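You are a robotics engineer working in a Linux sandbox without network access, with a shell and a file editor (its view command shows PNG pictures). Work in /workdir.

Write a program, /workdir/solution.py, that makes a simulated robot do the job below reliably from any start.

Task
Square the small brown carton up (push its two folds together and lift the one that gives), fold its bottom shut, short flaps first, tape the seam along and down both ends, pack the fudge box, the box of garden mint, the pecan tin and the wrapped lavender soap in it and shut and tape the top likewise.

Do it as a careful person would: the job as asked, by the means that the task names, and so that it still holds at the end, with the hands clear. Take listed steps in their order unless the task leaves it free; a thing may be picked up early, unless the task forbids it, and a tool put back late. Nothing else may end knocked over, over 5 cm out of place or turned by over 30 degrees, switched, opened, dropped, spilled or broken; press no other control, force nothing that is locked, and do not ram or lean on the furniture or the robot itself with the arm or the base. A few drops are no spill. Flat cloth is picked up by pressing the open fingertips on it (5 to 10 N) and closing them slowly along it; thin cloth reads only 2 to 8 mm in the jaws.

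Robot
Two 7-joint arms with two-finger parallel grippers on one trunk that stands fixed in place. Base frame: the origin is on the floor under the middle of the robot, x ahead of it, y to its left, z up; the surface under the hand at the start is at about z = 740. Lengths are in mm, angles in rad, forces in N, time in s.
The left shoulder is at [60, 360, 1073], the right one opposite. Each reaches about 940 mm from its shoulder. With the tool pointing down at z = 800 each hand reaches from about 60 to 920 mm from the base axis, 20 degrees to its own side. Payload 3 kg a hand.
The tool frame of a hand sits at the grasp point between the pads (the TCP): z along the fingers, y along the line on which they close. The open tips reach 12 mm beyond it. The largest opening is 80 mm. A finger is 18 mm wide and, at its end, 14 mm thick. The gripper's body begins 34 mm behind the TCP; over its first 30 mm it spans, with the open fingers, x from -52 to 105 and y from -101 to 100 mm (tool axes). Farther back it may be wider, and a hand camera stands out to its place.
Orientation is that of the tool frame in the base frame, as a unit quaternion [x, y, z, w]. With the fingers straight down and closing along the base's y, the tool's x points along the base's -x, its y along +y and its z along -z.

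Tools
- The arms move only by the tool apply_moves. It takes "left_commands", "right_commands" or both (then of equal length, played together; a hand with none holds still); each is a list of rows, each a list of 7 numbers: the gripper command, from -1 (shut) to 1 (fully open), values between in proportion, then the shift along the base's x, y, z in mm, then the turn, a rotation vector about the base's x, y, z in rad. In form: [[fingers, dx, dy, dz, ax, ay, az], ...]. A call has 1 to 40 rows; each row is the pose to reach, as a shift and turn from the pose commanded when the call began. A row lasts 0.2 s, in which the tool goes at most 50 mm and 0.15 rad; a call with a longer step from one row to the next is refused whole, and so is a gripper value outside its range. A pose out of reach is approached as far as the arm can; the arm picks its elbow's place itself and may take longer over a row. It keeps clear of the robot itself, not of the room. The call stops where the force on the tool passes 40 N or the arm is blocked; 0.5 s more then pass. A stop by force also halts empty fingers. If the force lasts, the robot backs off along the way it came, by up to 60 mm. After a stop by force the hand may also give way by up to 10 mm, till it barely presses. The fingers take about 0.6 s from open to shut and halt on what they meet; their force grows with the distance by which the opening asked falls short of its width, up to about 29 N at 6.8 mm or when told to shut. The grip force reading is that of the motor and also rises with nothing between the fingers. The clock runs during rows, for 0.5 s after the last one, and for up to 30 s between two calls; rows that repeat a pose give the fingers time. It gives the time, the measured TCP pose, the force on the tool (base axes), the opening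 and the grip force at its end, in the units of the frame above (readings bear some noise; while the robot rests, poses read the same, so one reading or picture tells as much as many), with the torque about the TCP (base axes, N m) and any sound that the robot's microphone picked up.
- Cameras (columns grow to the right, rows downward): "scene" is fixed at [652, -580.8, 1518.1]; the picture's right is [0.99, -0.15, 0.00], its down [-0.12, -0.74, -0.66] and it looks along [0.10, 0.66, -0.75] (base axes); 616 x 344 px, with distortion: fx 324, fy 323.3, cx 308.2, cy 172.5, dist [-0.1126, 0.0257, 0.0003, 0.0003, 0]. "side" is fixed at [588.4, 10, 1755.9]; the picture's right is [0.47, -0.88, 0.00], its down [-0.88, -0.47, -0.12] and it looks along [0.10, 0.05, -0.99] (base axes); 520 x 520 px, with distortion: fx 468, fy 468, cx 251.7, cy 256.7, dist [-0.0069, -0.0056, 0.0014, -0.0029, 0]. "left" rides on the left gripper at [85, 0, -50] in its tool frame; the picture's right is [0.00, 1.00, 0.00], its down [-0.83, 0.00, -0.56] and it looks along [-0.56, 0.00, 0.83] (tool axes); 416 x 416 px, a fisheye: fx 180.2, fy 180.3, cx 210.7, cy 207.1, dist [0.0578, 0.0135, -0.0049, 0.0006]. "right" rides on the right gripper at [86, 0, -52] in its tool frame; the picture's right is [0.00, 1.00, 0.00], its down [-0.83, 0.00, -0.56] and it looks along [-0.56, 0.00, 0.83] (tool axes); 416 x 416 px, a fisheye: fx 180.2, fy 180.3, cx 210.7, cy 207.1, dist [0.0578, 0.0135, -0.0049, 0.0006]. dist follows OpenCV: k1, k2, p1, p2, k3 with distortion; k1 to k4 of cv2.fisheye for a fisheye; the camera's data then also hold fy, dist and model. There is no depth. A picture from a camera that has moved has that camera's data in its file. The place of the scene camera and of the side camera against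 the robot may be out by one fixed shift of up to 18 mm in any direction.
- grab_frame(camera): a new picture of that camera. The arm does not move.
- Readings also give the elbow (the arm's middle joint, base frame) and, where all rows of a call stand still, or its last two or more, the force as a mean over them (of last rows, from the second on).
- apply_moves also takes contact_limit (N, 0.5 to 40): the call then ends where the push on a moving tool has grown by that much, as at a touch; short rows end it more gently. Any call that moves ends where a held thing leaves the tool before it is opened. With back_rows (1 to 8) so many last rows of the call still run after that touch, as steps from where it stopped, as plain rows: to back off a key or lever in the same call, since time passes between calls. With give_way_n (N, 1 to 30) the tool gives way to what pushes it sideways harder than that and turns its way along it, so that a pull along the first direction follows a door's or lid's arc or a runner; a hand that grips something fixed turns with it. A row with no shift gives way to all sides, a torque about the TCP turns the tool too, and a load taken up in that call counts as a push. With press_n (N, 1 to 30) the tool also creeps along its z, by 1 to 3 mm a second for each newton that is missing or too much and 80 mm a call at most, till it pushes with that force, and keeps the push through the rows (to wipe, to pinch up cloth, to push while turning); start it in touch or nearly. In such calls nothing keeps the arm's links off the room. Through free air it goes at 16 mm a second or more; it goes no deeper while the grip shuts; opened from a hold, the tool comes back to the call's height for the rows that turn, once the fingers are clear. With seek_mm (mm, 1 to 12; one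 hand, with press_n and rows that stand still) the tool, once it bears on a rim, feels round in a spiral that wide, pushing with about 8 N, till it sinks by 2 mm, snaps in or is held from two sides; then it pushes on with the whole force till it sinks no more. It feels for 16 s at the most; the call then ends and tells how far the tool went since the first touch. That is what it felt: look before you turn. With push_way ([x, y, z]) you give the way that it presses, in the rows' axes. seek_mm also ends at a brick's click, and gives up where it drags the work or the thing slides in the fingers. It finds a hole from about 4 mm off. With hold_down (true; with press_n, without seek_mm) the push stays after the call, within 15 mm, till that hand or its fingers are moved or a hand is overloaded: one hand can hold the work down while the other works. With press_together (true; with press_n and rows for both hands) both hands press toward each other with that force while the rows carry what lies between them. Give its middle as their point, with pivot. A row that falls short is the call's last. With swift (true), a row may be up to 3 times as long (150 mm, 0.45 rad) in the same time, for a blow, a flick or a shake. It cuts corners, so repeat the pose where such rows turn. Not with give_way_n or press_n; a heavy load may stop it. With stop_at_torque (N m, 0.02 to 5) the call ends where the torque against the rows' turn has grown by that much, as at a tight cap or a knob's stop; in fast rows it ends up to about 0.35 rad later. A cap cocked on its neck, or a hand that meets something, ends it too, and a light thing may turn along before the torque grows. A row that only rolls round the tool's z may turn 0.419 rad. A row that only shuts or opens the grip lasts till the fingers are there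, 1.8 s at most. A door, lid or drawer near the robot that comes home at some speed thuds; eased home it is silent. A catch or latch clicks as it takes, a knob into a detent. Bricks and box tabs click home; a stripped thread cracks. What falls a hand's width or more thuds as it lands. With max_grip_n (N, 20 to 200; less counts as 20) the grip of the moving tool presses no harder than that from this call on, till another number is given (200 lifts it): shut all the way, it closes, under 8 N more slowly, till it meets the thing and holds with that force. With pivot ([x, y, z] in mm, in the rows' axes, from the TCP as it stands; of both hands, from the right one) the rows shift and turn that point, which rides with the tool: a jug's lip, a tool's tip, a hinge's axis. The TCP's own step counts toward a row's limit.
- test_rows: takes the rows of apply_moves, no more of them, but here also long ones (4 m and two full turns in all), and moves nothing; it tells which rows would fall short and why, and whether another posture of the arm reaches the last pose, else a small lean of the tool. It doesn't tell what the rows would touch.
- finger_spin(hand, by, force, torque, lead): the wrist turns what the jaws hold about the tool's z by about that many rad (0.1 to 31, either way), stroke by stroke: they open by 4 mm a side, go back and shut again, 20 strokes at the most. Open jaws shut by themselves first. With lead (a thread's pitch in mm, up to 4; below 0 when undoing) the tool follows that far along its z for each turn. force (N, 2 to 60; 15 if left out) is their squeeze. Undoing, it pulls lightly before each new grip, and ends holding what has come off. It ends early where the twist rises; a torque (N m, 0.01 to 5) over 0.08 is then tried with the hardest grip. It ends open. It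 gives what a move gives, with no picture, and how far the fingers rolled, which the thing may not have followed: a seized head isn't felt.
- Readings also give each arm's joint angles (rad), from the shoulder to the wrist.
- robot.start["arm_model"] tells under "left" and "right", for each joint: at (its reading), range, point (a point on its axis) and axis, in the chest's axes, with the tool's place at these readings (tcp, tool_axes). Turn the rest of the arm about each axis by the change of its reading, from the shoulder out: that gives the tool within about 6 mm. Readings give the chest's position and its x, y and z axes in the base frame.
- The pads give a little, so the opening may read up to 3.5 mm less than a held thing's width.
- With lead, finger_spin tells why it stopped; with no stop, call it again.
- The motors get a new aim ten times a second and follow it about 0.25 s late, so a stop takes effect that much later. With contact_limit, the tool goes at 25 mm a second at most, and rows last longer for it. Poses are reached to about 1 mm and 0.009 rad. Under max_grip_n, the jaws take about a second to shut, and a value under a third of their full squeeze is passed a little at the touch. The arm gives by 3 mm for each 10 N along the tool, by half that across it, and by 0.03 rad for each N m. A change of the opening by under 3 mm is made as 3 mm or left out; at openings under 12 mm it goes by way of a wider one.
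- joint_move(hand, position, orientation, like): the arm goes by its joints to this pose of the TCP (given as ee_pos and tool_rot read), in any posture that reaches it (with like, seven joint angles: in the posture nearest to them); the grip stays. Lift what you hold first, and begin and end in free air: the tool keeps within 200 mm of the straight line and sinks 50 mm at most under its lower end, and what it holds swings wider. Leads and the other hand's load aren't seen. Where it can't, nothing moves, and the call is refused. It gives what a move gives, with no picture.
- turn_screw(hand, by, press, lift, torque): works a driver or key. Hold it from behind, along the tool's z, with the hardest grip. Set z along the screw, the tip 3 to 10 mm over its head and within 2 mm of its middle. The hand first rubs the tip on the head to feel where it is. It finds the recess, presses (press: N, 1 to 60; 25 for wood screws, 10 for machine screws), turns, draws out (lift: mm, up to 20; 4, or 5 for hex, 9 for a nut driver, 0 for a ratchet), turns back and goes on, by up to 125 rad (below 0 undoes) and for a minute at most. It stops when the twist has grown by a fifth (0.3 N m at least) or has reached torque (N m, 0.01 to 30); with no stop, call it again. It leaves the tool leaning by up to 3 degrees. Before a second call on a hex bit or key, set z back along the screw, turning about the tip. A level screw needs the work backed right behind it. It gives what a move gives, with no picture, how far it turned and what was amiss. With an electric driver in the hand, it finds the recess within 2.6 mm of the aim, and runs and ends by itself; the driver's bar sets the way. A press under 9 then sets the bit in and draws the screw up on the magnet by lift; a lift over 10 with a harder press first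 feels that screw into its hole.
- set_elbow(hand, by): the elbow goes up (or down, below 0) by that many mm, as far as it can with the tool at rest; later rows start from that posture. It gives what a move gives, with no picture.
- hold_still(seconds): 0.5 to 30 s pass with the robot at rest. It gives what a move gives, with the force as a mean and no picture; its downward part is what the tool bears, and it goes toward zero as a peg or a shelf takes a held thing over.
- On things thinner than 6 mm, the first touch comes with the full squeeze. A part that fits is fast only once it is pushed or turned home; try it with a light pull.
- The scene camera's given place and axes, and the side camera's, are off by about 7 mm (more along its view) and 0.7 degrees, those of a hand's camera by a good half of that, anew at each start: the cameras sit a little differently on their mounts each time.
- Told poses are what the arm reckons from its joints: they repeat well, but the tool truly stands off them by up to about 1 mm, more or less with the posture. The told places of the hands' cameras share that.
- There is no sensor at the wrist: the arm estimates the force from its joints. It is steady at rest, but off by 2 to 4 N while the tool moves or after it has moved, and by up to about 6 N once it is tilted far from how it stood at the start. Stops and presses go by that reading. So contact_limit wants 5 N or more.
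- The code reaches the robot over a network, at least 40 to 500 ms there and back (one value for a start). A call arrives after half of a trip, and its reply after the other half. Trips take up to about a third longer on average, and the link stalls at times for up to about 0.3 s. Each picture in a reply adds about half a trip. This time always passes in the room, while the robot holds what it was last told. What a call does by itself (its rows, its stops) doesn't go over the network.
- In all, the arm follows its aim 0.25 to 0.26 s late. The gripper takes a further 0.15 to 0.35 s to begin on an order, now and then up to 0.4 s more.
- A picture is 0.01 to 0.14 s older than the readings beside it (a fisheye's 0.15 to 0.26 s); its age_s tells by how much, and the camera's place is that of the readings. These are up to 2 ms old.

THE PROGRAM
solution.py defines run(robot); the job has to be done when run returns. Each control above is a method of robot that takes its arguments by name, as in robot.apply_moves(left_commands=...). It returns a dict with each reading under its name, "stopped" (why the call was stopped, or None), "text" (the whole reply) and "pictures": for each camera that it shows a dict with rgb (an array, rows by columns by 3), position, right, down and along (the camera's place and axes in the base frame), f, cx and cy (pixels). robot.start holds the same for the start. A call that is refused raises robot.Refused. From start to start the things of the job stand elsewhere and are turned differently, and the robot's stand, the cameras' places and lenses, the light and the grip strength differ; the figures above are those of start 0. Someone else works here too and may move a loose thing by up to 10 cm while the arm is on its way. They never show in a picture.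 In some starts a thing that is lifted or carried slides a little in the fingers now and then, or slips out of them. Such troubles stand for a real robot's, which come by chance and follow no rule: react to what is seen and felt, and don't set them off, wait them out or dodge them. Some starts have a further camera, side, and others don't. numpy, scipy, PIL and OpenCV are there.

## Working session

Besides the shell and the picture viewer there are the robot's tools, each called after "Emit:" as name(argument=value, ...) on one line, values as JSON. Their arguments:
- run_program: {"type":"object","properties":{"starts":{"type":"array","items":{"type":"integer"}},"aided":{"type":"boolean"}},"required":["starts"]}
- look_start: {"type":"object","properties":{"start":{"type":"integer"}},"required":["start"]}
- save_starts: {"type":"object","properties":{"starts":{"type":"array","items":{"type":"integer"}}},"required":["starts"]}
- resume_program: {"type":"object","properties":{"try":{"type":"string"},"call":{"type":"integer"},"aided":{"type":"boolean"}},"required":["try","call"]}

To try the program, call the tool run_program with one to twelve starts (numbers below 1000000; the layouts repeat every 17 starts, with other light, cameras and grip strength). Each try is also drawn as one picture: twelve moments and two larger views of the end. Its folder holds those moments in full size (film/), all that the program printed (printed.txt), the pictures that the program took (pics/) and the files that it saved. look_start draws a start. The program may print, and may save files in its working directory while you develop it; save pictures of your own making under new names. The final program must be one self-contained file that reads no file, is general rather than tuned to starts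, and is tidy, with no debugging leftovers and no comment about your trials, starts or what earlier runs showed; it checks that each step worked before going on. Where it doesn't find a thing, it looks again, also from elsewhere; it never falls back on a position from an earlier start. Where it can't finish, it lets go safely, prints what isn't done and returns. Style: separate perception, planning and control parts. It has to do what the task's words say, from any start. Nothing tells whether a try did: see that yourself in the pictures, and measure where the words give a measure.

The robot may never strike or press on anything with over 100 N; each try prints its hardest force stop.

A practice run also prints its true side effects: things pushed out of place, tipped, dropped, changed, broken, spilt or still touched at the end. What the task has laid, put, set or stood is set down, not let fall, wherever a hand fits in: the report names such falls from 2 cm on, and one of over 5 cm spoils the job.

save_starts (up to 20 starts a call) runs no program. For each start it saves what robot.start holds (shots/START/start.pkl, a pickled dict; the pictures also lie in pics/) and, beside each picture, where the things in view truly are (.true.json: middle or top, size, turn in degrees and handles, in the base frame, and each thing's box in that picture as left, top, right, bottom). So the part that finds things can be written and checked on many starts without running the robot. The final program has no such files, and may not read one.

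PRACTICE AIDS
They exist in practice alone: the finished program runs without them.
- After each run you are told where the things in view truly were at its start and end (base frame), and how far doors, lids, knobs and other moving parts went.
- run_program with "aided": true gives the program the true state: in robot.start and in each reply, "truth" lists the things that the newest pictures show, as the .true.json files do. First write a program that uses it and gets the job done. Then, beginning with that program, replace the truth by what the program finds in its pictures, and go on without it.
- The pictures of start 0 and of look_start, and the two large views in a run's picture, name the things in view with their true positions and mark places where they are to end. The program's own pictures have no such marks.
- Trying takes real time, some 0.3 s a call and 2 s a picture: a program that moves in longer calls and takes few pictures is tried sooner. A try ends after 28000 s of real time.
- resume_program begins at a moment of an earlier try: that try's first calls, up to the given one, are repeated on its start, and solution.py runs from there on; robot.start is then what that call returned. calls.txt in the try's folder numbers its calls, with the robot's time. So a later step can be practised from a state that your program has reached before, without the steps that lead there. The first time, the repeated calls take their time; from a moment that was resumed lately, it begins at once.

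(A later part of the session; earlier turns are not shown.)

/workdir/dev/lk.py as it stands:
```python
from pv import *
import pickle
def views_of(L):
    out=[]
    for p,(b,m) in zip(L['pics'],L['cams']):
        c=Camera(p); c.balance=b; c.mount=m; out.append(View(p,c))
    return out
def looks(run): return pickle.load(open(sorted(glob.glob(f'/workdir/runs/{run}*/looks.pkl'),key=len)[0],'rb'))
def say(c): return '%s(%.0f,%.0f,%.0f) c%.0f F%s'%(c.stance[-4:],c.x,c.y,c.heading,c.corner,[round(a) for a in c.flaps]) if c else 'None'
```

```bash
cd /workdir; cat src/e_control.py; sed -n 1,300p src/f_job.py
```

```text
# ======================================================================================
# Control
# ======================================================================================

ABOVE_THINGS, SINKING_STEP = 1000.0, 17.0
MID_TWIST = {'left': -78.0, 'right': 62.0}
USUAL_JOINTS = {'left': [-0.1, 0.0, 0.6, 2.0, 0.4, 0.8, -0.9],
                'right': [0.8, -0.3, -0.7, 2.2, 0.2, 0.9, -1.2]}
HAND_FORWARD_JOINTS = [0.6, 0.45, 0.0, 2.45, -2.3, 1.4, 1.4]


def swing_and_twist(hand, R):
    """A rotation as its swing from straight down and its twist within the wrist's range."""
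    axis = np.cross(-Z, R[:, 2])
    size = np.linalg.norm(axis)
    swing = axis / size * math.atan2(size, -R[2, 2]) if size > 1e-9 else axis
    rest = Rotation.from_rotvec(-swing).as_matrix() @ R @ DOWN.T
    twist = wrap(heading_of(rest[:, 0]) - MID_TWIST[hand]) + MID_TWIST[hand]
    return vec(swing[0], swing[1], twist)


def turning(hand, start, end):
    """The rotation at a share of the way between two, never through the wrist's stop."""
    if min(start[2, 2], end[2, 2]) > -0.5:
        whole = Rotation.from_matrix(end @ start.T).as_rotvec()
        return lambda share: Rotation.from_rotvec(whole * share).as_matrix() @ start
    a, b = swing_and_twist(hand, start), swing_and_twist(hand, end)

    def rotation(share):
        x, y, twist = a + (b - a) * share
        return Rotation.from_rotvec((x, y, 0)).as_matrix() @ about(Z, twist) @ DOWN
    return rotation


def angle_between(A, B):
    return Rotation.from_matrix(B @ A.T).magnitude()


class Arms:
    """Moves the hands through poses and keeps the newest readings."""

    def __init__(self, robot):
        self.robot = robot
        self.reading = robot.start
        self.heard = []
        self.aim = {hand: self.measured(hand) for hand in HANDS}

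    def measured(self, hand):
        R = Rotation.from_quat(self.reading[hand + '_tool_rot']).as_matrix()
        return Pose(vec(*self.reading[hand + '_ee_pos']), R, self.width(hand))

    def width(self, hand):
        return self.reading[hand + '_gripper_width']

    def force(self, hand):
        return vec(*self.reading[hand + '_ft_force'])

    def joints(self, hand):
        return list(self.reading[hand + '_joint angles'])

    def holds(self, hand):
        return self.aim[hand].grip == 0 and self.width(hand) > 12

    def move(self, left=None, right=None, step=47.0, turn=0.135, may_stop=False, **options):
        """Takes the hands through a pose or a list of poses each; says if they got there."""
        ways = {hand: [way] if isinstance(way, Pose) else list(way)
                for hand, way in zip(HANDS, (left, right)) if way is not None}
        rows = self._rows(ways, step, turn)
        self.heard = []
        for first in range(0, max(map(len, rows.values())), 40):
            fault = self._play({hand: rows[hand][first:first + 40] for hand in rows}, options)
            if fault and may_stop:
                return False
            if fault:
                raise fault
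        return True

    def move_one(self, hand, way, **options):
        return self.move(**{hand: way}, **options)

    def move_pairs(self, pairs, **options):
        return self.move([pair[0] for pair in pairs], [pair[1] for pair in pairs], **options)

    def set_grip(self, hand, grip, **options):
        self.move_one(hand, self.aim[hand].opened(grip), **options)

    def wait(self, seconds):
        self.reading = self.robot.hold_still(seconds=seconds)

    def swing(self, hand, pose, joints=None):
        """Takes a hand through free air by its joints, into the usual posture or the one given."""
        try:
            self.reading = self.robot.joint_move(
                hand=hand, position=pose.p.tolist(), like=joints or USUAL_JOINTS[hand],
                orientation=Rotation.from_matrix(pose.R).as_quat().tolist())
        except self.robot.Refused as refusal:
            raise OutOfReach(str(refusal)) from None
        fault = self.reading['stopped']
        self.aim[hand] = (self.measured(hand) if fault else pose).opened(self.aim[hand].grip)
        if fault:
            raise Trouble(fault)

    def travel(self, left=None, right=None):
        """Takes the hands through free air: straight, or by their joints where these run out."""
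        try:
            self.move(left, right)
        except OutOfReach:
            for hand, pose in zip(HANDS, (left, right)):
                if pose:
                    self.swing(hand, pose)

    def unwind(self, hand):
        """Puts the arm back in its usual posture, with the hand where it is."""
        if abs(self.joints(hand)[2] - USUAL_JOINTS[hand][2]) > 0.45:
            with suppress(OutOfReach):
                self.swing(hand, self.aim[hand])

    def picture(self, hand):
        return self.robot.grab_frame(camera=hand)['pictures'][hand]

    def _rows(self, ways, step, turn):
        rows = {hand: [] for hand in ways}
        last = {hand: self.aim[hand] for hand in ways}
        for k in range(max(map(len, ways.values()))):
            goal = {hand: way[min(k, len(way) - 1)] for hand, way in ways.items()}
            turns = {hand: turning(hand, last[hand].R, goal[hand].R) for hand in ways}
            count = 1
            for hand in ways:
                samples = [turns[hand](i / 6) for i in range(7)]
                rate = 6 * max(map(angle_between, samples, samples[1:]))
                shift = goal[hand].p - last[hand].p
                sinking = -shift[2] / SINKING_STEP * (goal[hand].p[2] < ABOVE_THINGS)
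                count = max(count, math.ceil(max(np.linalg.norm(shift) / step, rate / turn, sinking)))
            for hand in ways:
                a, b = last[hand], goal[hand]
                rows[hand] += [Pose(a.p + (b.p - a.p) * i / count, turns[hand](i / count), b.grip)
                               for i in range(1, count + 1)]
            last = goal
        return rows

    def _play(self, rows, options):
        """One call of the robot; gives what went wrong in it, if anything did."""
        commands = {}
        for hand, poses in rows.items():
            aim = self.aim[hand]
            commands[hand + '_commands'] = [
                [float(np.clip(pose.grip / 40 - 1, -1, 1)), *(pose.p - aim.p).tolist(),
                 *Rotation.from_matrix(pose.R @ aim.R.T).as_rotvec().tolist()] for pose in poses]
        self.reading = self.robot.apply_moves(**commands, **options)
        text = self.reading['text']
        for line in text.splitlines():
            if 'heard:' in line:
                self.heard += line.split('heard:')[1].replace(',', ' ').split()
        fault = self.reading['stopped'] and Trouble(self.reading['stopped'])
        for hand, poses in rows.items():
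            self.aim[hand] = poses[-1]
            miss = np.linalg.norm(self.measured(hand).p - poses[-1].p)
            if not fault and 'out of reach' in text and miss > 6:
                fault = OutOfReach('a hand could not reach its place')
        if fault:
            for hand in rows:
                self.aim[hand] = self.measured(hand).opened(self.aim[hand].grip)
        return fault


# ======================================================================================
# The job
# ======================================================================================

CARRYING = 985.0
FAR_DOWN, NEAR_DOWN = 44.0, 47.0
TAPING_READY = (142, -FAR_DOWN, 108)


def raised(poses, by):
    return [pose.shifted(Z * by) for pose in poses]


class Job:
    def __init__(self, robot):
        self.arms = Arms(robot)
        self.cameras = {}
        self.table = self.carton = self.gun = None
        self.items = {}

    def steps(self):
        return [('finding the things', self.survey),
                ('squaring the carton', self.square),
                ('standing the carton up', self.stand_up),
                ('folding the bottom shut', self.fold_shut),
                ('taping the bottom', self.tape),
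                ('turning the carton over', self.turn_over),
                ('opening the top', self.open_top),
                *[(f'packing the {each.kind.name}', partial(self.pack, each)) for each in PACKINGS],
                ('folding the top shut', self.fold_shut),
                ('taping the top', self.tape)]

    # ---- looking, trying again and letting go

    def view(self, hand):
        picture = self.arms.picture(hand)
        if hand not in self.cameras:
            self.cameras[hand] = Camera(picture)
        return View(picture, self.cameras[hand])

    def view_from(self, hand, pose):
        self.arms.travel(**{hand: pose})
        return self.view(hand)

    def views_from(self, poses):
        self.arms.travel(*poses)
        return [self.view(hand) for hand in HANDS]

    def look(self, *others, loose=range(4)):
        """Finds the carton anew: where it should be, or else as it was or may have become."""
        for side in (110, 140, 85):
            views = self.views_from(watching_poses(self.carton, side))
            found = find_carton(views, [self.carton, *others], loose)
            if found:
                self.carton = found
                for hand in HANDS:
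                    self.arms.unwind(hand)
                return
        raise Trouble('the carton is not to be seen')

    def seek(self, name, hand, find):
        """Looks for a thing from high up, from one place after another."""
        for shift in SURVEY_SHIFTS:
            pose = surveying(hand, shift)
            found = find([self.view_from(hand, pose)], pose.p + X * 110, (320, 280))
            if found:
                return found
        raise Trouble(f'the {name} is not to be seen')

    def locate(self, name, hand, find, thing, close_looks):
        """Finds a thing from close by; where it is gone from its last place, seeks it first."""
        for _ in range(3):
            poses = close_looks(thing)
            self.arms.travel(**{hand: within_reach(hand, poses[0].at_height(CARRYING + 50))})
            views = [self.view_from(hand, pose) for pose in poses]
            found = find(views, place_of(thing), (120, 120))
            if found and distance(found, thing) < 40:
                return found
            thing = found or self.seek(name, hand, find)
        raise Trouble(f'the {name} is not to be seen from close by')

    def attempt(self, act):
        try:
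            act()
        except Trouble as trouble:
            print(f'Starting the step anew: {trouble}.')
            self.withdraw()

    def until(self, done, act, tries=3, loose=range(4), outcomes=()):
        """Does something to the carton and looks at it, until it is as wanted."""
        for _ in range(tries):
            if done():
                return
            before = self.carton
            self.attempt(act)
            self.look(before, *outcomes, loose=loose)
        if not done():
            raise Trouble('the carton does not come out as it should')

    @contextmanager
    def squeezing(self):
        """Parts the hands if anything goes wrong while the carton is between them."""
        try:
            yield
        except Trouble:
            left, right = map(self.arms.aim.get, HANDS)
            apart = unit(at_height(left.p - right.p, 0)) * 60
            self.arms.move(left.shifted(apart + Z * 25), right.shifted(Z * 25 - apart),
                           step=15, may_stop=True)
            raise

    def withdraw(self):
        """Sets down what the hands hold, opens them a little and draws them up, level ones back first."""
        arms = self.arms
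        for hand in filter(arms.holds, HANDS):
            arms.move_one(hand, arms.aim[hand].at_height(TABLE + 20), contact_limit=8, may_stop=True)
        poses = [arms.measured(hand) for hand in HANDS]
        poses = [pose.opened(min(80, pose.grip + 14)) for pose in poses]
        arms.move(*poses, may_stop=True)
        poses = [pose.shifted(40 * (Z if pose.R[2, 2] < -0.7 else -pose.R[:, 2])) for pose in poses]
        arms.move(*poses, step=15, may_stop=True)
        arms.move(*[within_reach(hand, pose.at_height(max(pose.p[2], 1050)))
                    for hand, pose in zip(HANDS, poses)], step=25, may_stop=True)

    def make_room_for(self, hand):
        other = HANDS[hand == 'left']
        self.arms.travel(**{other: parked(other)})

    # ---- finding the things

    def survey(self):
        views = self.find_carton_and_calibrate()
        self.gun = (find_gun(views[1:], (700, -420), (200, 200))
                    or self.seek('tape gun', 'right', find_gun))
        for kind in KINDS:
            self.items[kind] = (find_item(kind, views[:1], (680, 220), (220, 220))
                                or self.seek(kind.name, 'left', partial(find_item, kind)))
        self.table = Table(views, self.carton, tray_under(self.items.values()))

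    def find_carton_and_calibrate(self):
        for shift in SURVEY_SHIFTS:
            self.cameras = {}
            views = self.views_from([surveying(hand, shift) for hand in HANDS])
            carton = find_flat_carton(views)
            if carton:
                close = [view for poses in calibration_poses(carton) for view in self.views_from(poses)]
                self.carton = calibrate(views + close, carton)
                if all(agreement([view], self.carton) > 0.5 for view in views + close):
                    return views
        raise Trouble('the flat carton is not to be seen')

    # ---- squaring and standing up

    def square(self):
        self.until(lambda: self.carton.corner > 75, self.place_or_push, 8, ())

    def place_or_push(self):
        flat = with_corner(self.carton, 2)
        goal = squaring_place(self.table, flat, 1 + self.carton.corner / 5)
        if goal == flat:
            self.push_folds()
        else:
            self.drag(flat, goal)

    def drag(self, carton, goal):
        arms = self.arms
        way = sliding_way(self.table, carton, goal)
        way = way[np.abs(way[:, 2] - way[0, 2]) <= 60]
        pairs = dragging(carton, way)
        down = flattening(carton, pairs[0], self.carton.corner)
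        arms.move_pairs([raised(down[0], 120), raised(down[0], 15)])
        arms.move_pairs(down, step=5.5)
        arms.move_pairs([flattening(carton.moved(*place), pair, 2)[0]
                         for place, pair in zip(way, pairs)], step=10, turn=0.05)
        self.carton = carton.moved(*way[-1, :2], wrap(way[-1, 2]))
        arms.move(*raised(pairs[-1], 130))

    def push_folds(self):
        arms, corner = self.arms, self.carton.corner
        plan = Squaring(self.carton)
        arms.move(*raised(plan.both(corner, -20), 120))
        arms.move(*raised(plan.both(corner, -10), 15))
        arms.move(*plan.both(corner, -10), step=5)
        self.carton = plan.squared
        with self.squeezing():
            if corner < 20:
                self.break_creases(plan)
            self.open_tube(plan, max(corner, 25))
        self.overbend(plan)

    def break_creases(self, plan):
        """Pushes the folds together while one is lifted, then lets the tube sink partway back."""
        arms = self.arms
        arms.move(*plan.both(2, 14), step=3)
        corners = (*range(4, 21, 2), *range(23, 81, 3))
        squeezes = np.interp(corners, (6, 12, 20, 30, 40, 55), (14, 11, 6, 3, 2, 1))
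        arms.move_pairs(list(map(plan.both, corners, squeezes)))
        arms.move_pairs([plan.both(corner, -3) for corner in range(76, 19, -4)])

    def open_tube(self, plan, first):
        """Opens the tube to a right angle with the right hand over its fold, and holds it down."""
        arms = self.arms
        arms.move(right=[arms.aim['right'].shifted(plan.u * 8 + Z * 40), plan.clawing(first, 10, 30)])
        arms.move(right=plan.clawing(first, 10, 3), step=15)
        corners = np.arange(88, first - 1, -3)[::-1]
        squeezes = np.interp(corners, (20, 40, 55), (4, 2, 1))
        arms.move_pairs([(plan.pushing(corner, squeeze), plan.clawing(corner, -squeeze - corner / 22.5, 1))
                         for corner, squeeze in zip(corners, squeezes)])
        for _ in range(2):
            arms.move(plan.pushing(88, -20), plan.clawing(88, -5, -10), step=1.2, may_stop=True)
        arms.move(left=plan.pushing(88, -30))
        if arms.force('right')[2] < 8:
            raise Trouble('the tube sank back')
        arms.move(left=plan.pushing(88, -50).shifted(Z * 160), step=30)

    def overbend(self, plan):
        """Leans the tube well past square, so that it springs back to square."""
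        arms = self.arms
        arms.move(right=list(map(plan.overbending, (100, 110, 120, 130, 136), (-10, -10, -8, -6, -6))),
                  step=6)
        arms.move(right=[plan.overbending(corner, 1).shifted(plan.u * 5)
                         for corner in (125, 110, 95, 85)], step=6)
        arms.move(right=arms.aim['right'].shifted(Z * 90 + plan.u * 10))

    def stand_up(self):
        def pull_square():
            goal = working_place(self.table, self.carton, ACROSS, 150)
            self.move_by_flap('right', LEFT_SIDE, self.carton.u, *squaring_slide(self.carton, goal))
        self.until(lambda: self.carton.stance != LYING, self.tip_up)
        self.until(lambda: self.carton.corner > 74, pull_square)

    def tip_up(self):
        arms, carton = self.arms, self.carton
        pinch, way = standing_up(carton)
        standing = replace(carton, stance=ON_FLAPS)
        goal = working_place(self.table, standing, ACROSS, 150)
        ready = pinch.shifted(-carton.v * 50).opened(50)
        self.make_room_for('right')
        arms.swing('right', ready.shifted(Z * 160), HAND_FORWARD_JOINTS)
        arms.move(right=ready)
        arms.move(right=pinch.opened(50), step=20)
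        self.pinch('right')
        arms.move(right=way + carrying(way[-1], standing, *squaring_slide(standing, goal)))
        self.carton = goal
        self.let_flap_go('right')

    def pinch(self, hand):
        self.arms.set_grip(hand, 0, max_grip_n=200)
        if not 0.5 < self.arms.width(hand) < 8:
            raise Trouble('no flap is between the fingers')

    def let_flap_go(self, hand):
        pose = self.arms.aim[hand].opened(50)
        self.arms.move_one(hand, pose)
        self.arms.move_one(hand, pose.shifted(Z * 90))

    # ---- folding

    def fold_shut(self):
        self.carton = self.carton.facing((ACROSS + ALONG) / 2)
        self.until(lambda: min(self.carton.flaps[k] for k in SHORT_FLAPS) > 78, self.fold_short_flaps)
        goal = working_place(self.table, self.carton, ALONG, 205)
        self.until(lambda: is_at(self.carton, goal) and self.carton.flaps[RIGHT_SIDE] > -15,
                   partial(self.slide, goal), loose=LONG_FLAPS)
        self.until(lambda: self.carton.flaps[LEFT_SIDE] > -15,
                   lambda: self.move_by_flap('left', LEFT_SIDE, -self.carton.u), loose=LONG_FLAPS)
        self.until(lambda: min(self.carton.flaps[k] for k in LONG_FLAPS) > 22, self.fold_long_flaps,
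                   loose=LONG_FLAPS)

    def fold_short_flaps(self):
        """Bends both short flaps far into the carton, so that they spring back to about level."""
        arms, carton = self.arms, self.carton
        first = min(0, *(carton.flaps[k] for k in SHORT_FLAPS))
        ready = on_short_flaps(carton, first, 15)
        arms.move_pairs([raised(ready, 80), ready])
        arms.move_pairs([on_short_flaps(carton, angle)
                         for angle in (*np.arange(first, 90, 6), *np.linspace(90, 158, 14))])
        arms.wait(10)
        back = [on_short_flaps(carton, angle, 2, 36) for angle in np.linspace(158, 70, 7)]
        arms.move_pairs([*back, raised(back[-1], 130)])
        self.carton = carton.with_flaps(SHORT_FLAPS, 88)

    def slide(self, goal):
        if min(self.carton.flaps[k] for k in LONG_FLAPS) > 22:
            self.shove(goal)
        else:
            self.move_by_flap('right', RIGHT_SIDE, self.carton.u, goal)

    def move_by_flap(self, hand, flap, camera_way, *stations):
        """Pinches a flap and sets it upright, and slides the carton by it through the stations."""
        arms, carton = self.arms, self.carton
        angle = max(carton.flaps[flap], -55)

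        def at(angle, out=55):
            return pinching(carton, flap, angle, camera_way, out).shifted(camera_way * (0 if stations else 55))
        self.make_room_for(hand)
        arms.move_one(hand, [at(angle, 130).shifted(Z * 40).opened(76), at(angle, 105).opened(76)])
        arms.move_one(hand, at(angle).opened(76), step=15)
```

```bash
cd /workdir; sed -n 301,620p src/f_job.py; cat dev/hook.py; cat dev/rep.sh
```

```text
        self.pinch(hand)
        if angle < -12:
            arms.move_one(hand, [at(each) for each in np.arange(angle, 28, 5)] + [at(28)] * 10)
            angle = 28
        way = [at(each) for each in np.linspace(angle, 0, 2 + int(abs(angle) / 5))]
        arms.move_one(hand, way + carrying(way[-1], carton, *stations))
        self.carton = carton.with_flaps([flap], 0).moved(*place_of((carton, *stations)[-1]))
        self.let_flap_go(hand)

    def fold_long_flaps(self):
        arms, carton = self.arms, self.carton
        first = min(0, *(carton.flaps[k] for k in LONG_FLAPS))
        ready = on_long_flaps(carton, first, 20)
        arms.move_pairs([raised(ready, 80), ready])
        arms.move_pairs([on_long_flaps(carton, angle) for angle in np.linspace(first, 90, 20)])
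        arms.wait(5)
        back = [on_long_flaps(carton, angle, 3) for angle in np.linspace(85, 20, 12)]
        arms.move_pairs([*back, raised(back[-1], 90)])
        self.carton = carton.with_flaps(LONG_FLAPS, 38)

    # ---- taping

    def tape(self):
        home = self.find_gun()
        for _ in range(4):
            self.attempt(self.tape_seam)
            self.bring_gun_home(home)
            if self.is_taped():
                return
            self.fold_shut()
            self.make_room_for('left')
        raise Trouble('the tape does not lie along the seam and down both ends')

    def is_taped(self):
        self.look(loose=LONG_FLAPS)
        views = self.views_from(tape_watching_poses(self.carton))
        shut = fit_carton(views, self.carton.with_flaps(LONG_FLAPS, 90), ())
        if min(tape_shares(views, shut)) < 0.7:
            return False
        self.carton = shut
        return True

    def tape_seam(self):
        arms = self.arms
        hold = holding_shut(self.carton)
        arms.move(left=[hold.shifted(Z * 110), hold.shifted(Z * 60)])
        self.hold_down(hold)
        way = gun_raising(self.find_gun())
        self.grip_gun(way[0])
        gripped = self.view('right')
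        arms.move(right=way)
        try:
            for pose in (way[-1], taping(self.carton, *TAPING_READY).shifted(-self.carton.v * 130)):
                arms.move(right=pose)
                if handle_has_slid(gripped, self.view('right')):
                    raise Trouble('the tape gun has slid in the fingers')
            with self.gun_at_carton(way[-1]):
                self.lay_tape(hold)
        finally:
            if arms.holds('right'):
                self.lay_gun_down(way[::-1])

    @contextmanager
    def gun_at_carton(self, back):
        """Lifts the gun over the carton and takes it back if anything goes wrong meanwhile."""
        arms = self.arms
        posture, high = arms.joints('right'), self.carton.top[2] + 260
        try:
            yield
        except Trouble:
            if arms.holds('right'):
                arms.move(right=arms.aim['right'].at_height(high), step=20, may_stop=True)
                arms.swing('right', back.at_height(high), posture)
            raise

    def lay_gun_down(self, way):
        """Takes the gun along its way, allowing for how far it has slid through the fingers."""
        now = self.arms.aim['right']
        slide = handle_slide(self.view('right'), now)
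        self.arms.move(right=[now.shifted(Z * slide / 4),
                              *(pose.shifted(pose.R[:, 0] * slide) for pose in way)])
        self.let_gun_go()

    def hold_down(self, pose):
        """Presses the left hand on the carton, firmly enough to keep it from sliding."""
        free = self.arms.force('left')[2]
        for depth in (6, 9, 12):
            self.arms.move(left=pose.shifted(-Z * depth), step=6)
            if self.arms.force('left')[2] - free > 12:
                return

    def lay_tape(self, hold):
        """Up the far end, along the seam and down the near end; drawing away cuts the tape."""
        arms, carton = self.arms, self.carton
        at, through = partial(taping, carton), partial(taping_way, carton)
        arms.move(right=[at(*TAPING_READY), at(128, -FAR_DOWN, 108)])
        far = self.press_tape_on(lambda along: at(along, -FAR_DOWN, 108), range(108, 95, -3), 14)
        arms.move(right=through((far, -FAR_DOWN, 108), (far - 1, -8, 108), (far - 2, 0, 85),
                                (98, 4, 55), (80, 6, 55)), step=5)
        steady = steadying(carton)
        arms.move(left=[hold.shifted(Z * 30 - carton.u * 20),
                        steady.shifted(Z * 50 + carton.v * 60 - carton.u * 70), steady.shifted(Z * 15)])
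        self.hold_down(steady)
        arms.move(right=[at(0, 7, 55), at(-95, 7, 55)], step=6)
        arms.move(right=through((-95, 7, 55), (-108, 8, 55), (-121, 7, 30), (-123, -12, -20)), step=8)
        near = self.press_tape_on(lambda along: at(along, -12, -20), range(-117, -104, 3), 4.5)
        arms.move(right=at(near, -NEAR_DOWN, -20), step=3)
        arms.move(right=through((near, -NEAR_DOWN, -20), (-135, -NEAR_DOWN, -10),
                                (-160, -NEAR_DOWN, 25), (-220, -40, 45)), step=12)
        self.carton = carton.with_flaps(LONG_FLAPS, 90)
        arms.move(steady.shifted(Z * 110 + carton.v * 60),
                  [at(-155, 30, 65), at(-90, 30, 65).shifted(-carton.v * 160)])

    def press_tape_on(self, pose_at, places, push):
        """Brings the roller up to a wall till the tape is heard to take or the push is felt."""
        free = self.arms.force('right')
        for place in places:
            self.arms.move(right=[pose_at(place)] * 2, step=3)
            if 'rip' in self.arms.heard or abs((self.arms.force('right') - free) @ self.carton.u) > push:
                break
        return place

    def find_gun(self):
        self.gun = self.locate('tape gun', 'right', find_gun, self.gun,
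                               partial(gun_close_looks, self.carton))
        return self.gun

    def come_down_on(self, pose):
        """Takes the right hand over the pose and down to it, feeling its way at the end."""
        arms = self.arms
        arms.travel(right=within_reach('right', pose.at_height(max(arms.aim['right'].p[2], 940))))
        arms.move(right=pose.shifted(Z * 55))
        return arms.move(right=pose, contact_limit=10, may_stop=True)

    def grip_gun(self, grip):
        width = self.gun.handle_width
        if not self.come_down_on(grip.opened(width + 22)):
            raise Trouble("the fingers do not get past the gun's handle")
        self.arms.set_grip('right', 0, max_grip_n=200)
        if abs(self.arms.width('right') - width) > 4:
            raise Trouble("the gun's handle is not between the fingers")

    def let_gun_go(self):
        pose = self.arms.aim['right'].opened(44)
        self.arms.move(right=pose)
        self.arms.move(right=[pose.shifted(Z * 120),
                              within_reach('right', pose.opened(80).at_height(1040))])

    def bring_gun_home(self, home):
        """If the gun has come to lie elsewhere or has fallen over, gets it back to its place."""
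        self.make_room_for('right')
        for _ in range(9):
            gun = self.find_gun()
            if is_at(gun, home) and gun.stance == ON_PLATE:
                return
            self.attempt(partial(self.shift_gun, home))
        raise Trouble('the tape gun does not get back to its place')

    def shift_gun(self, home):
        carton, gun = self.carton, self.gun
        clear = gun_turning_place(carton, home)
        way = {ON_BACK: gun_righting(gun, clear), PLATE_UP: gun_flipping(gun, clear),
               ON_PLATE: gun_sliding(gun, clear, home)}[gun.stance]
        if is_handy(carton, gun, way[0]):
            self.grip_gun(way[0])
            self.arms.move(right=way, step=20)
            self.gun = home if gun.stance == ON_PLATE else clear
        else:
            self.pull_gun(gun_pulling(self.table, carton, gun, way[0], clear))
        self.let_gun_go()

    def pull_gun(self, way):
        self.come_down_on(way[0])
        self.arms.move(right=way, step=10)
        self.gun = self.gun.moved(*place_of(self.gun) + way[-1].p - way[0].p)

    # ---- turning over and opening

    def turn_over(self):
        goal = working_place(self.table, self.carton, ALONG, 205)
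        self.look(loose=())
        self.until(lambda: is_at(self.carton, goal), partial(self.shove, goal), 4, ())
        on_end = Rolling(self.carton).after
        self.until(lambda: self.carton.stance == UPRIGHT, self.roll_over, loose=(),
                   outcomes=(on_end, Rolling(on_end).after))

    def shove(self, goal):
        way = shoving(self.carton, goal)
        self.make_room_for('right')
        self.arms.move(right=[way[0].shifted(Z * 100), way[0].shifted(Z * 20)])
        self.arms.move(right=way, step=8)
        self.arms.move(right=way[-1].shifted(Z * 100))
        self.carton = goal

    def roll_over(self):
        arms = self.arms
        plan = Rolling(self.carton)
        arms.move(*plan.hands(plan.start + Z * 150, 0, 50))
        while self.carton.stance != UPRIGHT:
            plan = Rolling(self.carton)
            down = plan.after.centre + Z
            arms.move(*plan.hands(plan.start, 0, 20))
            with self.squeezing():
                arms.move(*plan.hands(plan.start, 0, -5), step=8)
                arms.move_pairs(plan.way(-5), step=15)
                arms.move(*plan.hands(down, 90, -5), step=10)
            arms.move(*plan.hands(down, 90, 20), step=8)
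            self.carton = plan.after
        arms.move(*plan.hands(down + Z * 200, 90, 60))

    def open_top(self):
        self.look()
        self.until(lambda: max(self.carton.flaps[k] for k in LONG_FLAPS) < -55, self.spread_long_flaps)
        goal = packing_place(self.table, self.carton, self.items)
        self.until(lambda: is_at(self.carton, goal),
                   lambda: self.move_by_flap('right', FAR_END, -self.carton.v, goal))

    def spread_long_flaps(self):
        arms, carton = self.arms, self.carton
        first = max(carton.flaps[k] for k in LONG_FLAPS)
        ready = inside_long_flaps(carton, first, 10)
        arms.move(*raised(ready, 70))
        arms.move(*ready, step=15)
        arms.move_pairs([inside_long_flaps(carton, angle) for angle in np.linspace(first, -125, 26)])
        arms.wait(3)
        back = [inside_long_flaps(carton, angle, 4) for angle in range(-115, -44, 10)]
        arms.move_pairs([*back, raised(back[-1], 90)])
        self.carton = carton.with_flaps(LONG_FLAPS, -70)

    # ---- packing

    def pack(self, packing):
        for _ in range(4):
            self.attempt(partial(self.bring, packing))
            self.look()
            if self.is_packed(packing):
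                return
        raise Trouble('it does not get into the carton')

    def is_packed(self, packing):
        self.make_room_for('left')
        item = packing.packed(self.carton)
        for side in (10, -40):
            view = self.view_from('left', looking('left', item.point(0, 0, item.foot), 90 + side, 30, 300))
            if find_item(item.kind, [view], place_of(item), (24, 24), self.carton.blocks(), item.foot):
                return True
        return False

    def bring(self, packing):
        arms = self.arms
        self.make_room_for('left')
        grip = self.pick_up(packing)
        try:
            self.put_in(packing)
        except Trouble:
            if arms.holds('left'):
                arms.move(left=[arms.aim['left'].at_height(CARRYING), grip.at_height(CARRYING),
                                grip.shifted(Z * 20)], step=30, may_stop=True)
            raise

    def pick_up(self, packing):
        arms, kind = self.arms, packing.kind
        self.items[kind] = self.locate(kind.name, 'left', partial(find_item, kind), self.items[kind],
                                       partial(packing.close_looks, self.carton))
        aimed = packing.grip(self.items[kind], self.carton)
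        for aside in (0, 3.5, -3.5):
            grip = aimed.shifted(aimed.R[:, 1] * aside)
            arms.move(left=grip.shifted(Z * 25))
            if arms.move(left=grip, contact_limit=8, may_stop=True):
                break
        else:
            raise Trouble(f'the fingers do not get past the {kind.name}')
        arms.set_grip('left', 0, max_grip_n=20)
        if abs(arms.width('left') - packing.span) > 5:
            raise Trouble(f'the {kind.name} is not between the fingers')
        grip = grip.opened(0)
        arms.move(left=grip.shifted(Z * 30), step=15)
        return grip

    def put_in(self, packing):
        arms = self.arms
        way = packing.way_in(self.carton)
        arms.move(left=within_reach('left', arms.aim['left'].at_height(CARRYING)))
        arms.travel(left=way[0].at_height(CARRYING))
        arms.move(left=way[0], step=15)
        arms.move(left=way, step=8)
        release = way[-1].opened(min(80, packing.span + 14))
        arms.move(left=release)
        arms.move(left=release.shifted(Z * 30), step=10)
        arms.move(left=release.at_height(CARRYING), step=25)


def run(robot):
    job = Job(robot)
    steps = job.steps()
    for k, (name, step) in enumerate(steps):
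        try:
            step()
        except (Trouble, robot.Refused) as trouble:
            print(f'Stopped while {name}: {trouble}.')
            print('Not done: ' + ', '.join(name for name, _ in steps[k:]) + '.')
            job.withdraw()
            return
    print('The carton is packed and taped.')


# ---------------- development only
import pickle, base64, os, sys, time
np.set_printoptions(precision=1, suppress=True, linewidth=200)
N_ = 'small brown carton'
def box_fit(T):
    th=None
    for n in ('left','right','back'):
        if N_+' %s wall'%n in T: th=T[N_+' %s wall'%n]['now']; th=180-th if n=='back' else th
    if th is None: th=DEV.get('th',90)
    DEV['th']=th
    e=vec(cos(th),0,sin(th)); n=vec(sin(th),0,-cos(th))
    mid={'front':-75*e-1.75*Z,'back':75*e+1.75*Z,'left':vec(-105,0,0)-1.75*n,'right':vec(105,0,0)+1.75*n}
    A=[];B=[]
    for s,m in mid.items():
        k=N_ if s=='front' else N_+' %s wall'%s
        if k in T: A.append(m); B.append(T[k]['centre'])
        for end,sg in (('bottom',-1),('top',1)):
            k=N_+' %s %s flap'%(s,end)
            if k in T: A.append(m+vec(0,sg*(50.5 if s in('front','back') else 47),0)); B.append(T[k]['pivot'])
    A=np.array(A,float);B=np.array(B,float)
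    if len(A)<3: return None
    Q=Rotation.align_vectors(B-B.mean(0),A-A.mean(0))[0].as_matrix()
    return B.mean(0)-Q@A.mean(0),Q,th
def true_carton(T,like):
    b=box_fit(T)
    if b is None: return None
    c,Q,th=b
    if abs(Q[2,2])>.7: st=LYING; hd=heading_of(Q[:,0])
    elif abs(Q[2,0])>.7: st=ON_END; hd=heading_of(-Q[:,1])
    else: st=ON_FLAPS if c[2]>830 else UPRIGHT; hd=heading_of(Q[:,0]); th=th if Q[2,1]<0 else 180-th
    k=replace(like,x=c[0],y=c[1],heading=like.heading+wrap(hd-like.heading,180),stance=st,corner=th); F=list(k.flaps)
    for i in range(4):
        for n,t in T.items():
            if n.endswith(' flap') and np.linalg.norm(vec(*t['pivot'])-k.hinge(i)[0])<25: F[i]=t['now']
    return replace(k,flaps=tuple(F))
def say(c): return '%s(%.0f,%.0f,%.0f) c%.0f F%s'%(c.stance[-4:],c.x,c.y,c.heading,c.corner,[round(a) for a in c.flaps]) if c else 'None'
DEV={'T':{},'n':0,'log':[],'use_truth':USE_TRUTH}
def in_hand(o,n):
    T={t['name']:t for t in o.get('truth') or []}
    for h,names in (('right',['blue tape gun']),('left',[k.name for k in KINDS])):
        w=o[h+'_gripper_width']; p=vec(*o[h+'_ee_pos']); R=Rotation.from_quat(o[h+'_tool_rot']).as_matrix()
        if o[h+'_grip_force']<8 or w<12: DEV.pop('held'+h,0); continue
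        near=[T[k] for k in names if k in T and np.linalg.norm(vec(*T[k]['centre'])-p)<70]
        if not near: continue
        t=min(near,key=lambda t:np.linalg.norm(vec(*t['centre'])-p)); q=R.T@(vec(*t['centre'])-p); old=DEV.get('held'+h)
        if old is None or np.linalg.norm(q-old)>2.5: print('    #%d %s in hand'%(n,t['name'][-8:]),q,'w%.1f'%w,'SLID' if old is not None else ''); DEV['held'+h]=q
class Spy:
    def __init__(s,r): s.r=r; s.start=r.start; s.Refused=r.Refused; s.n=CALL0; s.note(r.start)
    def note(s,o):
        for t in o.get('truth') or []: DEV['T'][t['name']]=t
        DEV['time']=o.get('time_s',DEV.get('time'))
    def __getattr__(s,name):
        def f(**k):
            s.n+=1; DEV['n']=s.n
            o=getattr(s.r,name)(**k)
            if name=='grab_frame': s.note(o)
            else: DEV['time']=o['time_s']
            if name=='joint_move' and sys._getframe(2).f_code.co_name!='unwind': print('    #%d jm'%s.n,sys._getframe(2).f_code.co_name,k['hand'],DEV.get('q',{}).get(k['hand']),'->',np.round(o[k['hand']+'_joint angles'],1),o['stopped'] or '')
            if name!='grab_frame': DEV['q']={h:np.round(o[h+'_joint angles'],1).tolist() for h in HANDS}
            if name=='apply_moves':
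                in_hand(o,s.n)
                fr=sys._getframe(1)
                while fr and type(fr.f_locals.get('self')).__name__!='Job': fr=fr.f_back
                where='%s:%d'%(fr.f_code.co_name,fr.f_lineno) if fr else ''
                ex=[l[:110] for l in o['text'].split('\n') if 'heard' in l or 'reach' in l or 'short' in l or 'itself' in l]
                F=[np.linalg.norm(o[h+'_ft_force']) for h in HANDS]
                if o['stopped'] or ex or max(F)>LOUD: print('    #%d %s F%s%s w%.1f,%.1f'%(s.n,where,np.round(o['left_ft_force']).astype(int),np.round(o['right_ft_force']).astype(int),o['left_gripper_width'],o['right_gripper_width']),(o['stopped'] or '')[:90],*ex)
            return o
        return f
_find=find_carton
def find_carton(views,guesses,loose):
    t0=time.time(); c=_find(views,guesses,loose); T=DEV['T']; tc=true_carton(T,c or guesses[0]) if T else None
    DEV['log'].append(dict(pics=[v.picture for v in views],guesses=[dict(g.__dict__) for g in guesses],loose=list(loose),truth=tc and dict(tc.__dict__),n=DEV['n'],cams=[(v.camera.balance,v.camera.mount) for v in views],T=dict(T)))
    print('  look #%d t%.0f %s a%.2f'%(DEV['n'],DEV['time'],say(c),agreement(views,c) if c else 0),'| true',say(tc),'%.1fs'%(time.time()-t0))
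    return tc if DEV['use_truth'] and tc else c
def _watch(name):
    f=globals()[name]
    def g(*a,**k):
        o=f(*a,**k); it=name=='find_item'; views=a[1] if it else a[0]; t=DEV['T'].get(a[0].name if it else 'blue tape gun')
        print('  %s #%d'%(a[0].name[-8:] if it else 'gun',DEV['n']),o and '(%.0f,%.0f,%.0f) a%.2f'%(o.x,o.y,o.heading,agreement(views,o,a[4] if len(a)>4 else ())),'err',t and o and vec(o.x-t['centre'][0],o.y-t['centre'][1],wrap(o.heading-t['yaw'],90)),t and (t['centre'] if not o else '',t['foot_top_z'],t['tilt']))
        DEV['log'].append(dict(pics=[v.picture for v in views],what=name,kind=it and a[0].name,n=DEV['n'],cams=[(v.camera.balance,v.camera.mount) for v in views],T=dict(DEV['T'])))
        return o
    globals()[name]=g
_watch('find_item'); _watch('find_gun')
_tape=tape_shares
def tape_shares(views,c):
    if sys._getframe(1).f_code.co_name=='merit': return _tape(views,c)
    o=_tape(views,c); print('  TAPE #%d'%DEV['n'],np.round(o,2).tolist(),say(c),'a%.2f'%agreement(views,c))
    DEV['log'].append(dict(pics=[v.picture for v in views],what='tape',carton=dict(c.__dict__),n=DEV['n'],cams=[(v.camera.balance,v.camera.mount) for v in views],T=dict(DEV['T'])))
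    return o
_slid=handle_has_slid
def handle_has_slid(a,b):
    o,n=(v.like('blue')[10:300,145:280]>.5 for v in (a,b)); fr=[np.flatnonzero(v.like('blue')[:350,203:223].mean(1)>.5) for v in (a,b)]
    print('  HANDLE #%d %.3f'%(DEV['n'],(o^n).sum()/max(1,o.sum())),o.sum(),[int(f[-1]) if len(f) else 0 for f in fr]); return _slid(a,b)
_hs=handle_slide
def handle_slide(v,h):
    o=_hs(v,h)
    if o: print('  HANDLE slide',o)
    return o
_views=Job.views_from
def views_from(self,poses): DEV['T']={k:v for k,v in DEV['T'].items() if not k.startswith(N_)}; return _views(self,poses)
Job.views_from=views_from
def state_of(job):
    d=lambda t: t and dict(t.__dict__)
    return dict(carton=d(job.carton),gun=d(job.gun),table=d(job.table),cams={h:d(c) for h,c in job.cameras.items()},items={k.name:i and (i.x,i.y,i.heading,i.foot) for k,i in job.items.items()},aim={h:tuple(p) for h,p in job.arms.aim.items()},
      extra={k:v for k,v in job.__dict__.items() if isinstance(v,(int,float,bool))})
def restore(job,s):
    def mk(cls,d): o=object.__new__(cls); o.__dict__.update(d); return o
    job.carton=Carton(**s['carton']); job.gun=Gun(**{k:v for k,v in s['gun'].items() if k!='on_back'}); job.table=mk(Table,s['table']); job.cameras={h:mk(Camera,d) for h,d in s['cams'].items()}
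    job.items={k:Item(*s['items'][k.name][:3],k,s['items'][k.name][3]) for k in KINDS}; job.arms.aim={h:Pose(*p) for h,p in s['aim'].items()}; job.__dict__.update(s['extra'])
def run(robot):
    job=Job(Spy(robot)); steps=job.steps(); states={}; cur=[0]
    if STATE: restore(job,pickle.loads(base64.b64decode(STATE)))
    _look=Job.look
    def look(self,*a,**k):
        _look(self,*a,**k); states[DEV['n']]=(cur[0],state_of(job))
    Job.look=look
    try:
        for k,(name,step) in enumerate(steps):
            if FIRST<=k<=LAST:
                cur[0]=k; print('== %d %s #%d t%.0f'%(k,name,DEV['n'],DEV['time']))
                if k: states[DEV['n']]=(k,state_of(job))
                step()
                if k==0: print('  edge',job.table.edge,say(job.carton),*[c.mount for c in job.cameras.values()])
        states[DEV['n']]=(LAST+1,state_of(job)); print('== end #%d t%.0f'%(DEV['n'],DEV['time']))
    except (Trouble,robot.Refused) as e:
        print('FAILED',e); job.withdraw()
    finally:
        print(' '*3000)
        pickle.dump(states,open('states.pkl','wb')); pickle.dump(DEV['log'],open('looks.pkl','wb'))
#!/bin/bash
# rep.sh RUN [pattern]: condensed printouts
for d in /workdir/runs/$1*; do echo "#### $(basename $d)"; grep -v '^\.\.\.\.' $d/printed.txt | grep -E "${2:-.}" | cut -c1-${3:-190}; done
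```

```bash
cd /workdir; mkdir -p bak/pre_final; cp src/*.py bak/pre_final/; awk 'length>100 {print FILENAME":"FNR": "length}' src/*.py | wc -l; awk 'length>103 {print FILENAME":"FNR": "length": "$0}' src/*.py; python -m pyflakes --version 2>&1 | head -1; cat dev/sub.py; cat dev/rc.py
```

```text
38
src/d_planning.py:201: 104:         """The point under the lifted fold, which moves toward the left hand as the tube gets square."""
src/d_planning.py:293: 105:         point = hinge + along * np.interp(-angle, (0, 60, 110), (56, 52, 48)) - normal * (CARD / 2 + gap)
src/d_planning.py:430: 106:     grip = Pose(gun.part(-45, *GUN_GRIP[1:]), about(Z, gun.heading + 180 * (gun.heading < -80)) @ DOWN, 0)
src/f_job.py:115: 106:         """Sets down what the hands hold, opens them a little and draws them up, level ones back first."""
src/f_job.py:148: 104:                 close = [view for poses in calibration_poses(carton) for view in self.views_from(poses)]
src/f_job.py:209: 107:         arms.move_pairs([(plan.pushing(corner, squeeze), plan.clawing(corner, -squeeze - corner / 22.5, 1))
src/f_job.py:297: 111:             return pinching(carton, flap, angle, camera_way, out).shifted(camera_way * (0 if stations else 55))
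src/f_job.py:402: 104:                         steady.shifted(Z * 50 + carton.v * 60 - carton.u * 70), steady.shifted(Z * 15)])
src/f_job.py:419: 105:             if 'rip' in self.arms.heard or abs((self.arms.force('right') - free) @ self.carton.u) > push:
src/f_job.py:544: 107:             view = self.view_from('left', looking('left', item.point(0, 0, item.foot), 90 + side, 30, 300))
python3.13: No module named pyflakes
def sub(p,pairs):
    p='/workdir/'+p; s=open(p).read()
    for a,b in pairs:
        assert s.count(a)==1,(p,a,s.count(a))
        s=s.replace(a,b)
    open(p,'w').write(s)
def cut(p,a,b,new):
    p='/workdir/'+p; s=open(p).read(); i=s.index(a); j=s.index(b,i) if b else len(s)
    open(p,'w').write(s[:i]+new+s[j:])
# regression of find_carton / find_gun over logged looks
from lk import *
from multiprocessing import Pool
import os
def one(run):
    out=[]
    try: Ls=pickle.load(open(run+'/looks.pkl','rb'))
    except Exception: return out
    for L in Ls:
        nm=(os.path.basename(run).replace('_start','.'),L['n'])
        if 'carton' in sys.argv and 'guesses' in L and L['truth']:
            vs=views_of(L); t=Carton(**L['truth']); f=find_carton(vs,[Carton(**g) for g in L['guesses']],L['loose'])
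            bad=f is None or f.stance!=t.stance or math.dist((f.x,f.y),(t.x,t.y))>6 or abs(f.heading-t.heading)>3 or abs(f.corner-t.corner)>9 or max([abs(f.flaps[k]-t.flaps[k]) for k in L['loose']]+[0])>15
            out.append(('c',agreement(vs,f) if f else 0,bad and '%s %s true %s'%(nm,say(f),say(t))))
        if 'gun' in sys.argv and L.get('what')=='find_gun' and 'blue tape gun' in L['T']:
            vs=views_of(L); t=L['T']['blue tape gun']; c=vec(*t['centre'])
            tg=vs[-1].eye+vs[-1].told_axes[:,2]*(vs[-1].eye[2]-770)/-vs[-1].told_axes[2,2]
            g=find_gun(vs,tg if len(vs)==2 else vs[0].eye+X*195,(120,120) if len(vs)==2 else (320,280)); back=ON_PLATE if t['tilt']<45 else ON_BACK if t['tilt']<135 else PLATE_UP
            e=g and vec(g.x-c[0],g.y-c[1],wrap(g.heading-t['yaw'],180))
            bad=g is None or back!=ON_PLATE or g.stance!=ON_PLATE or np.abs(e).max()>(4.5 if len(vs)==2 else 10)
            out.append(('g',agreement(vs,g) if g else 0,bad and '%s %d views back %s: %s %s a%.2f'%(nm,len(vs),back,g and g.stance,e if g else c[:2]-tg[:2],agreement(vs,g) if g else 0)+str(g and [round(float(agreement(vs,g,only=[k])),2) for k in (0,1)])))
    return out
runs=[r for r in sorted(glob.glob('/workdir/runs/*')) if int(os.path.basename(r)[:3])>=int(sys.argv[1])]
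cv2.setNumThreads(1)
R=[x for o in Pool(2).map(one,runs,1) for x in o]
for k in 'cg':
    r=[x for x in R if x[0]==k]
    if r:
        print(k,len(r),'a percentiles',(np.percentile([x[1] for x in r],[0,2,10,50])*100).round())
        for x in r:
            if x[2]: print('  ',x[2])
```

```bash
cd /workdir; cat src/[a-z]_*.py > /tmp/all.py; python - <<'E'
import ast,re,collections
src=open('/tmp/all.py').read(); t=ast.parse(src)
words=collections.Counter(re.findall(r'[A-Za-z_][A-Za-z_0-9]*',re.sub(r'""".*?"""','',src,flags=re.S)))
defs=set()
for n in ast.walk(t):
    if isinstance(n,(ast.FunctionDef,ast.ClassDef)): defs.add(n.name)
    if isinstance(n,ast.Name) and isinstance(n.ctx,ast.Store): defs.add(n.id)
    if isinstance(n,ast.Attribute) and isinstance(n.ctx,ast.Store): defs.add(n.attr)
    if isinstance(n,ast.alias): defs.add((n.asname or n.name).split('.')[0])
    if isinstance(n,ast.arg): defs.add(n.arg)
print('once:',sorted(d for d in defs if words[d]<2))
for f in ast.walk(t):
    if isinstance(f,ast.FunctionDef):
        st={n.id for n in ast.walk(f) if isinstance(n,ast.Name) and isinstance(n.ctx,ast.Store)}|{a.arg for a in f.args.args}
        ld={n.id for n in ast.walk(f) if isinstance(n,ast.Name) and isinstance(n.ctx,ast.Load)}
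        u=st-ld-{'_','self'}
        if u: print(f.name,u)
E
```

```text
once: []
```

```bash
cd /workdir; awk 'length>100 {print FILENAME":"FNR": "$0}' src/*.py
```

```text
src/b_models.py:77:         return np.maximum(np.abs(offsets @ self.u) - length / 2, np.abs(offsets @ self.v) - width / 2)
src/c_perception.py:211:             best, best_score = turned.moved(thing.x + dx, thing.y + dy, turned.heading), scores.max()
src/c_perception.py:414:                 red, _, blue = np.moveaxis(np.log(sample(view.rgb, view.project(points)) + 3), -1, 0)
src/d_planning.py:26:     """A place where the flat carton can be squared: its own, if that is within slack of the best."""
src/d_planning.py:52:     """A place near the table's front edge, in the left hand's reach, with this much room around it."""
src/d_planning.py:168:     """Stations that end with a pull to the left, in which the table's drag squares the open tube."""
src/d_planning.py:201:         """The point under the lifted fold, which moves toward the left hand as the tube gets square."""
src/d_planning.py:217:         return self._fingertip(fold + self.u * (CARD * sin(corner) - squeeze) - Z * 7.2, -self.u, -4)
src/d_planning.py:282:         point = hinge + along * np.interp(angle, (0, 50, 90), (60, 56, 40)) + normal * (CARD / 2 + gap)
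src/d_planning.py:293:         point = hinge + along * np.interp(-angle, (0, 60, 110), (56, 52, 48)) - normal * (CARD / 2 + gap)
src/d_planning.py:349:         return [self.hands(high + (over - high) * angle / 90, angle, gap) for angle in range(0, 91, 5)]
src/d_planning.py:372:         return touching(point, Z, downward(level(heading_of(shoulder('right') - point) + turn), lean))
src/d_planning.py:381:     """A place between the carton and the gun's own in which the hand can turn it all the way round."""
src/d_planning.py:387:     """Fingertips that press on the gun's roll and pull it clear of the carton, and on till neither its
src/d_planning.py:410:     return [grip, *slide, *tilt, end, *[end.opened(60)] * 6, end.opened(60).shifted(-end.R[:, 2] * 60)]
src/d_planning.py:428:     """A grip on the handle, and the way that turns the lying gun where it can and slides it home."""
src/d_planning.py:430:     grip = Pose(gun.part(-45, *GUN_GRIP[1:]), about(Z, gun.heading + 180 * (gun.heading < -80)) @ DOWN, 0)
src/d_planning.py:432:     return [grip, *carrying(grip, gun, *(turn if abs(gun.heading - home.heading) > 30 else []), home)]
src/d_planning.py:436:     """From the grip on the lying gun, the way that stands it up while its nose slides on the table."""
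src/d_planning.py:448:             way.append(Pose(at_height(grip - X * pull * min(1, share * 1.5), height), axes @ DOWN, 0))
src/d_planning.py:499:         return pose(*min(((way, extra_lean) for way in ways for extra_lean in (0, 5, 10)), key=cost))
src/e_control.py:135:                 count = max(count, math.ceil(max(np.linalg.norm(shift) / step, rate / turn, sinking)))
src/f_job.py:115:         """Sets down what the hands hold, opens them a little and draws them up, level ones back first."""
src/f_job.py:118:             arms.move_one(hand, arms.aim[hand].at_height(TABLE + 20), contact_limit=8, may_stop=True)
src/f_job.py:148:                 close = [view for poses in calibration_poses(carton) for view in self.views_from(poses)]
src/f_job.py:205:         arms.move(right=[arms.aim['right'].shifted(plan.u * 8 + Z * 40), plan.clawing(first, 10, 30)])
src/f_job.py:209:         arms.move_pairs([(plan.pushing(corner, squeeze), plan.clawing(corner, -squeeze - corner / 22.5, 1))
src/f_job.py:221:         arms.move(right=list(map(plan.overbending, (100, 110, 120, 130, 136), (-10, -10, -8, -6, -6))),
src/f_job.py:263:         self.until(lambda: min(self.carton.flaps[k] for k in SHORT_FLAPS) > 78, self.fold_short_flaps)
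src/f_job.py:297:             return pinching(carton, flap, angle, camera_way, out).shifted(camera_way * (0 if stations else 55))
src/f_job.py:402:                         steady.shifted(Z * 50 + carton.v * 60 - carton.u * 70), steady.shifted(Z * 15)])
src/f_job.py:405:         arms.move(right=through((-95, 7, 55), (-108, 8, 55), (-121, 7, 30), (-123, -12, -20)), step=8)
src/f_job.py:419:             if 'rip' in self.arms.heard or abs((self.arms.force('right') - free) @ self.carton.u) > push:
src/f_job.py:513:         self.until(lambda: max(self.carton.flaps[k] for k in LONG_FLAPS) < -55, self.spread_long_flaps)
src/f_job.py:524:         arms.move_pairs([inside_long_flaps(carton, angle) for angle in np.linspace(first, -125, 26)])
src/f_job.py:544:             view = self.view_from('left', looking('left', item.point(0, 0, item.foot), 90 + side, 30, 300))
src/f_job.py:545:             if find_item(item.kind, [view], place_of(item), (24, 24), self.carton.blocks(), item.foot):
src/f_job.py:563:         self.items[kind] = self.locate(kind.name, 'left', partial(find_item, kind), self.items[kind],
```

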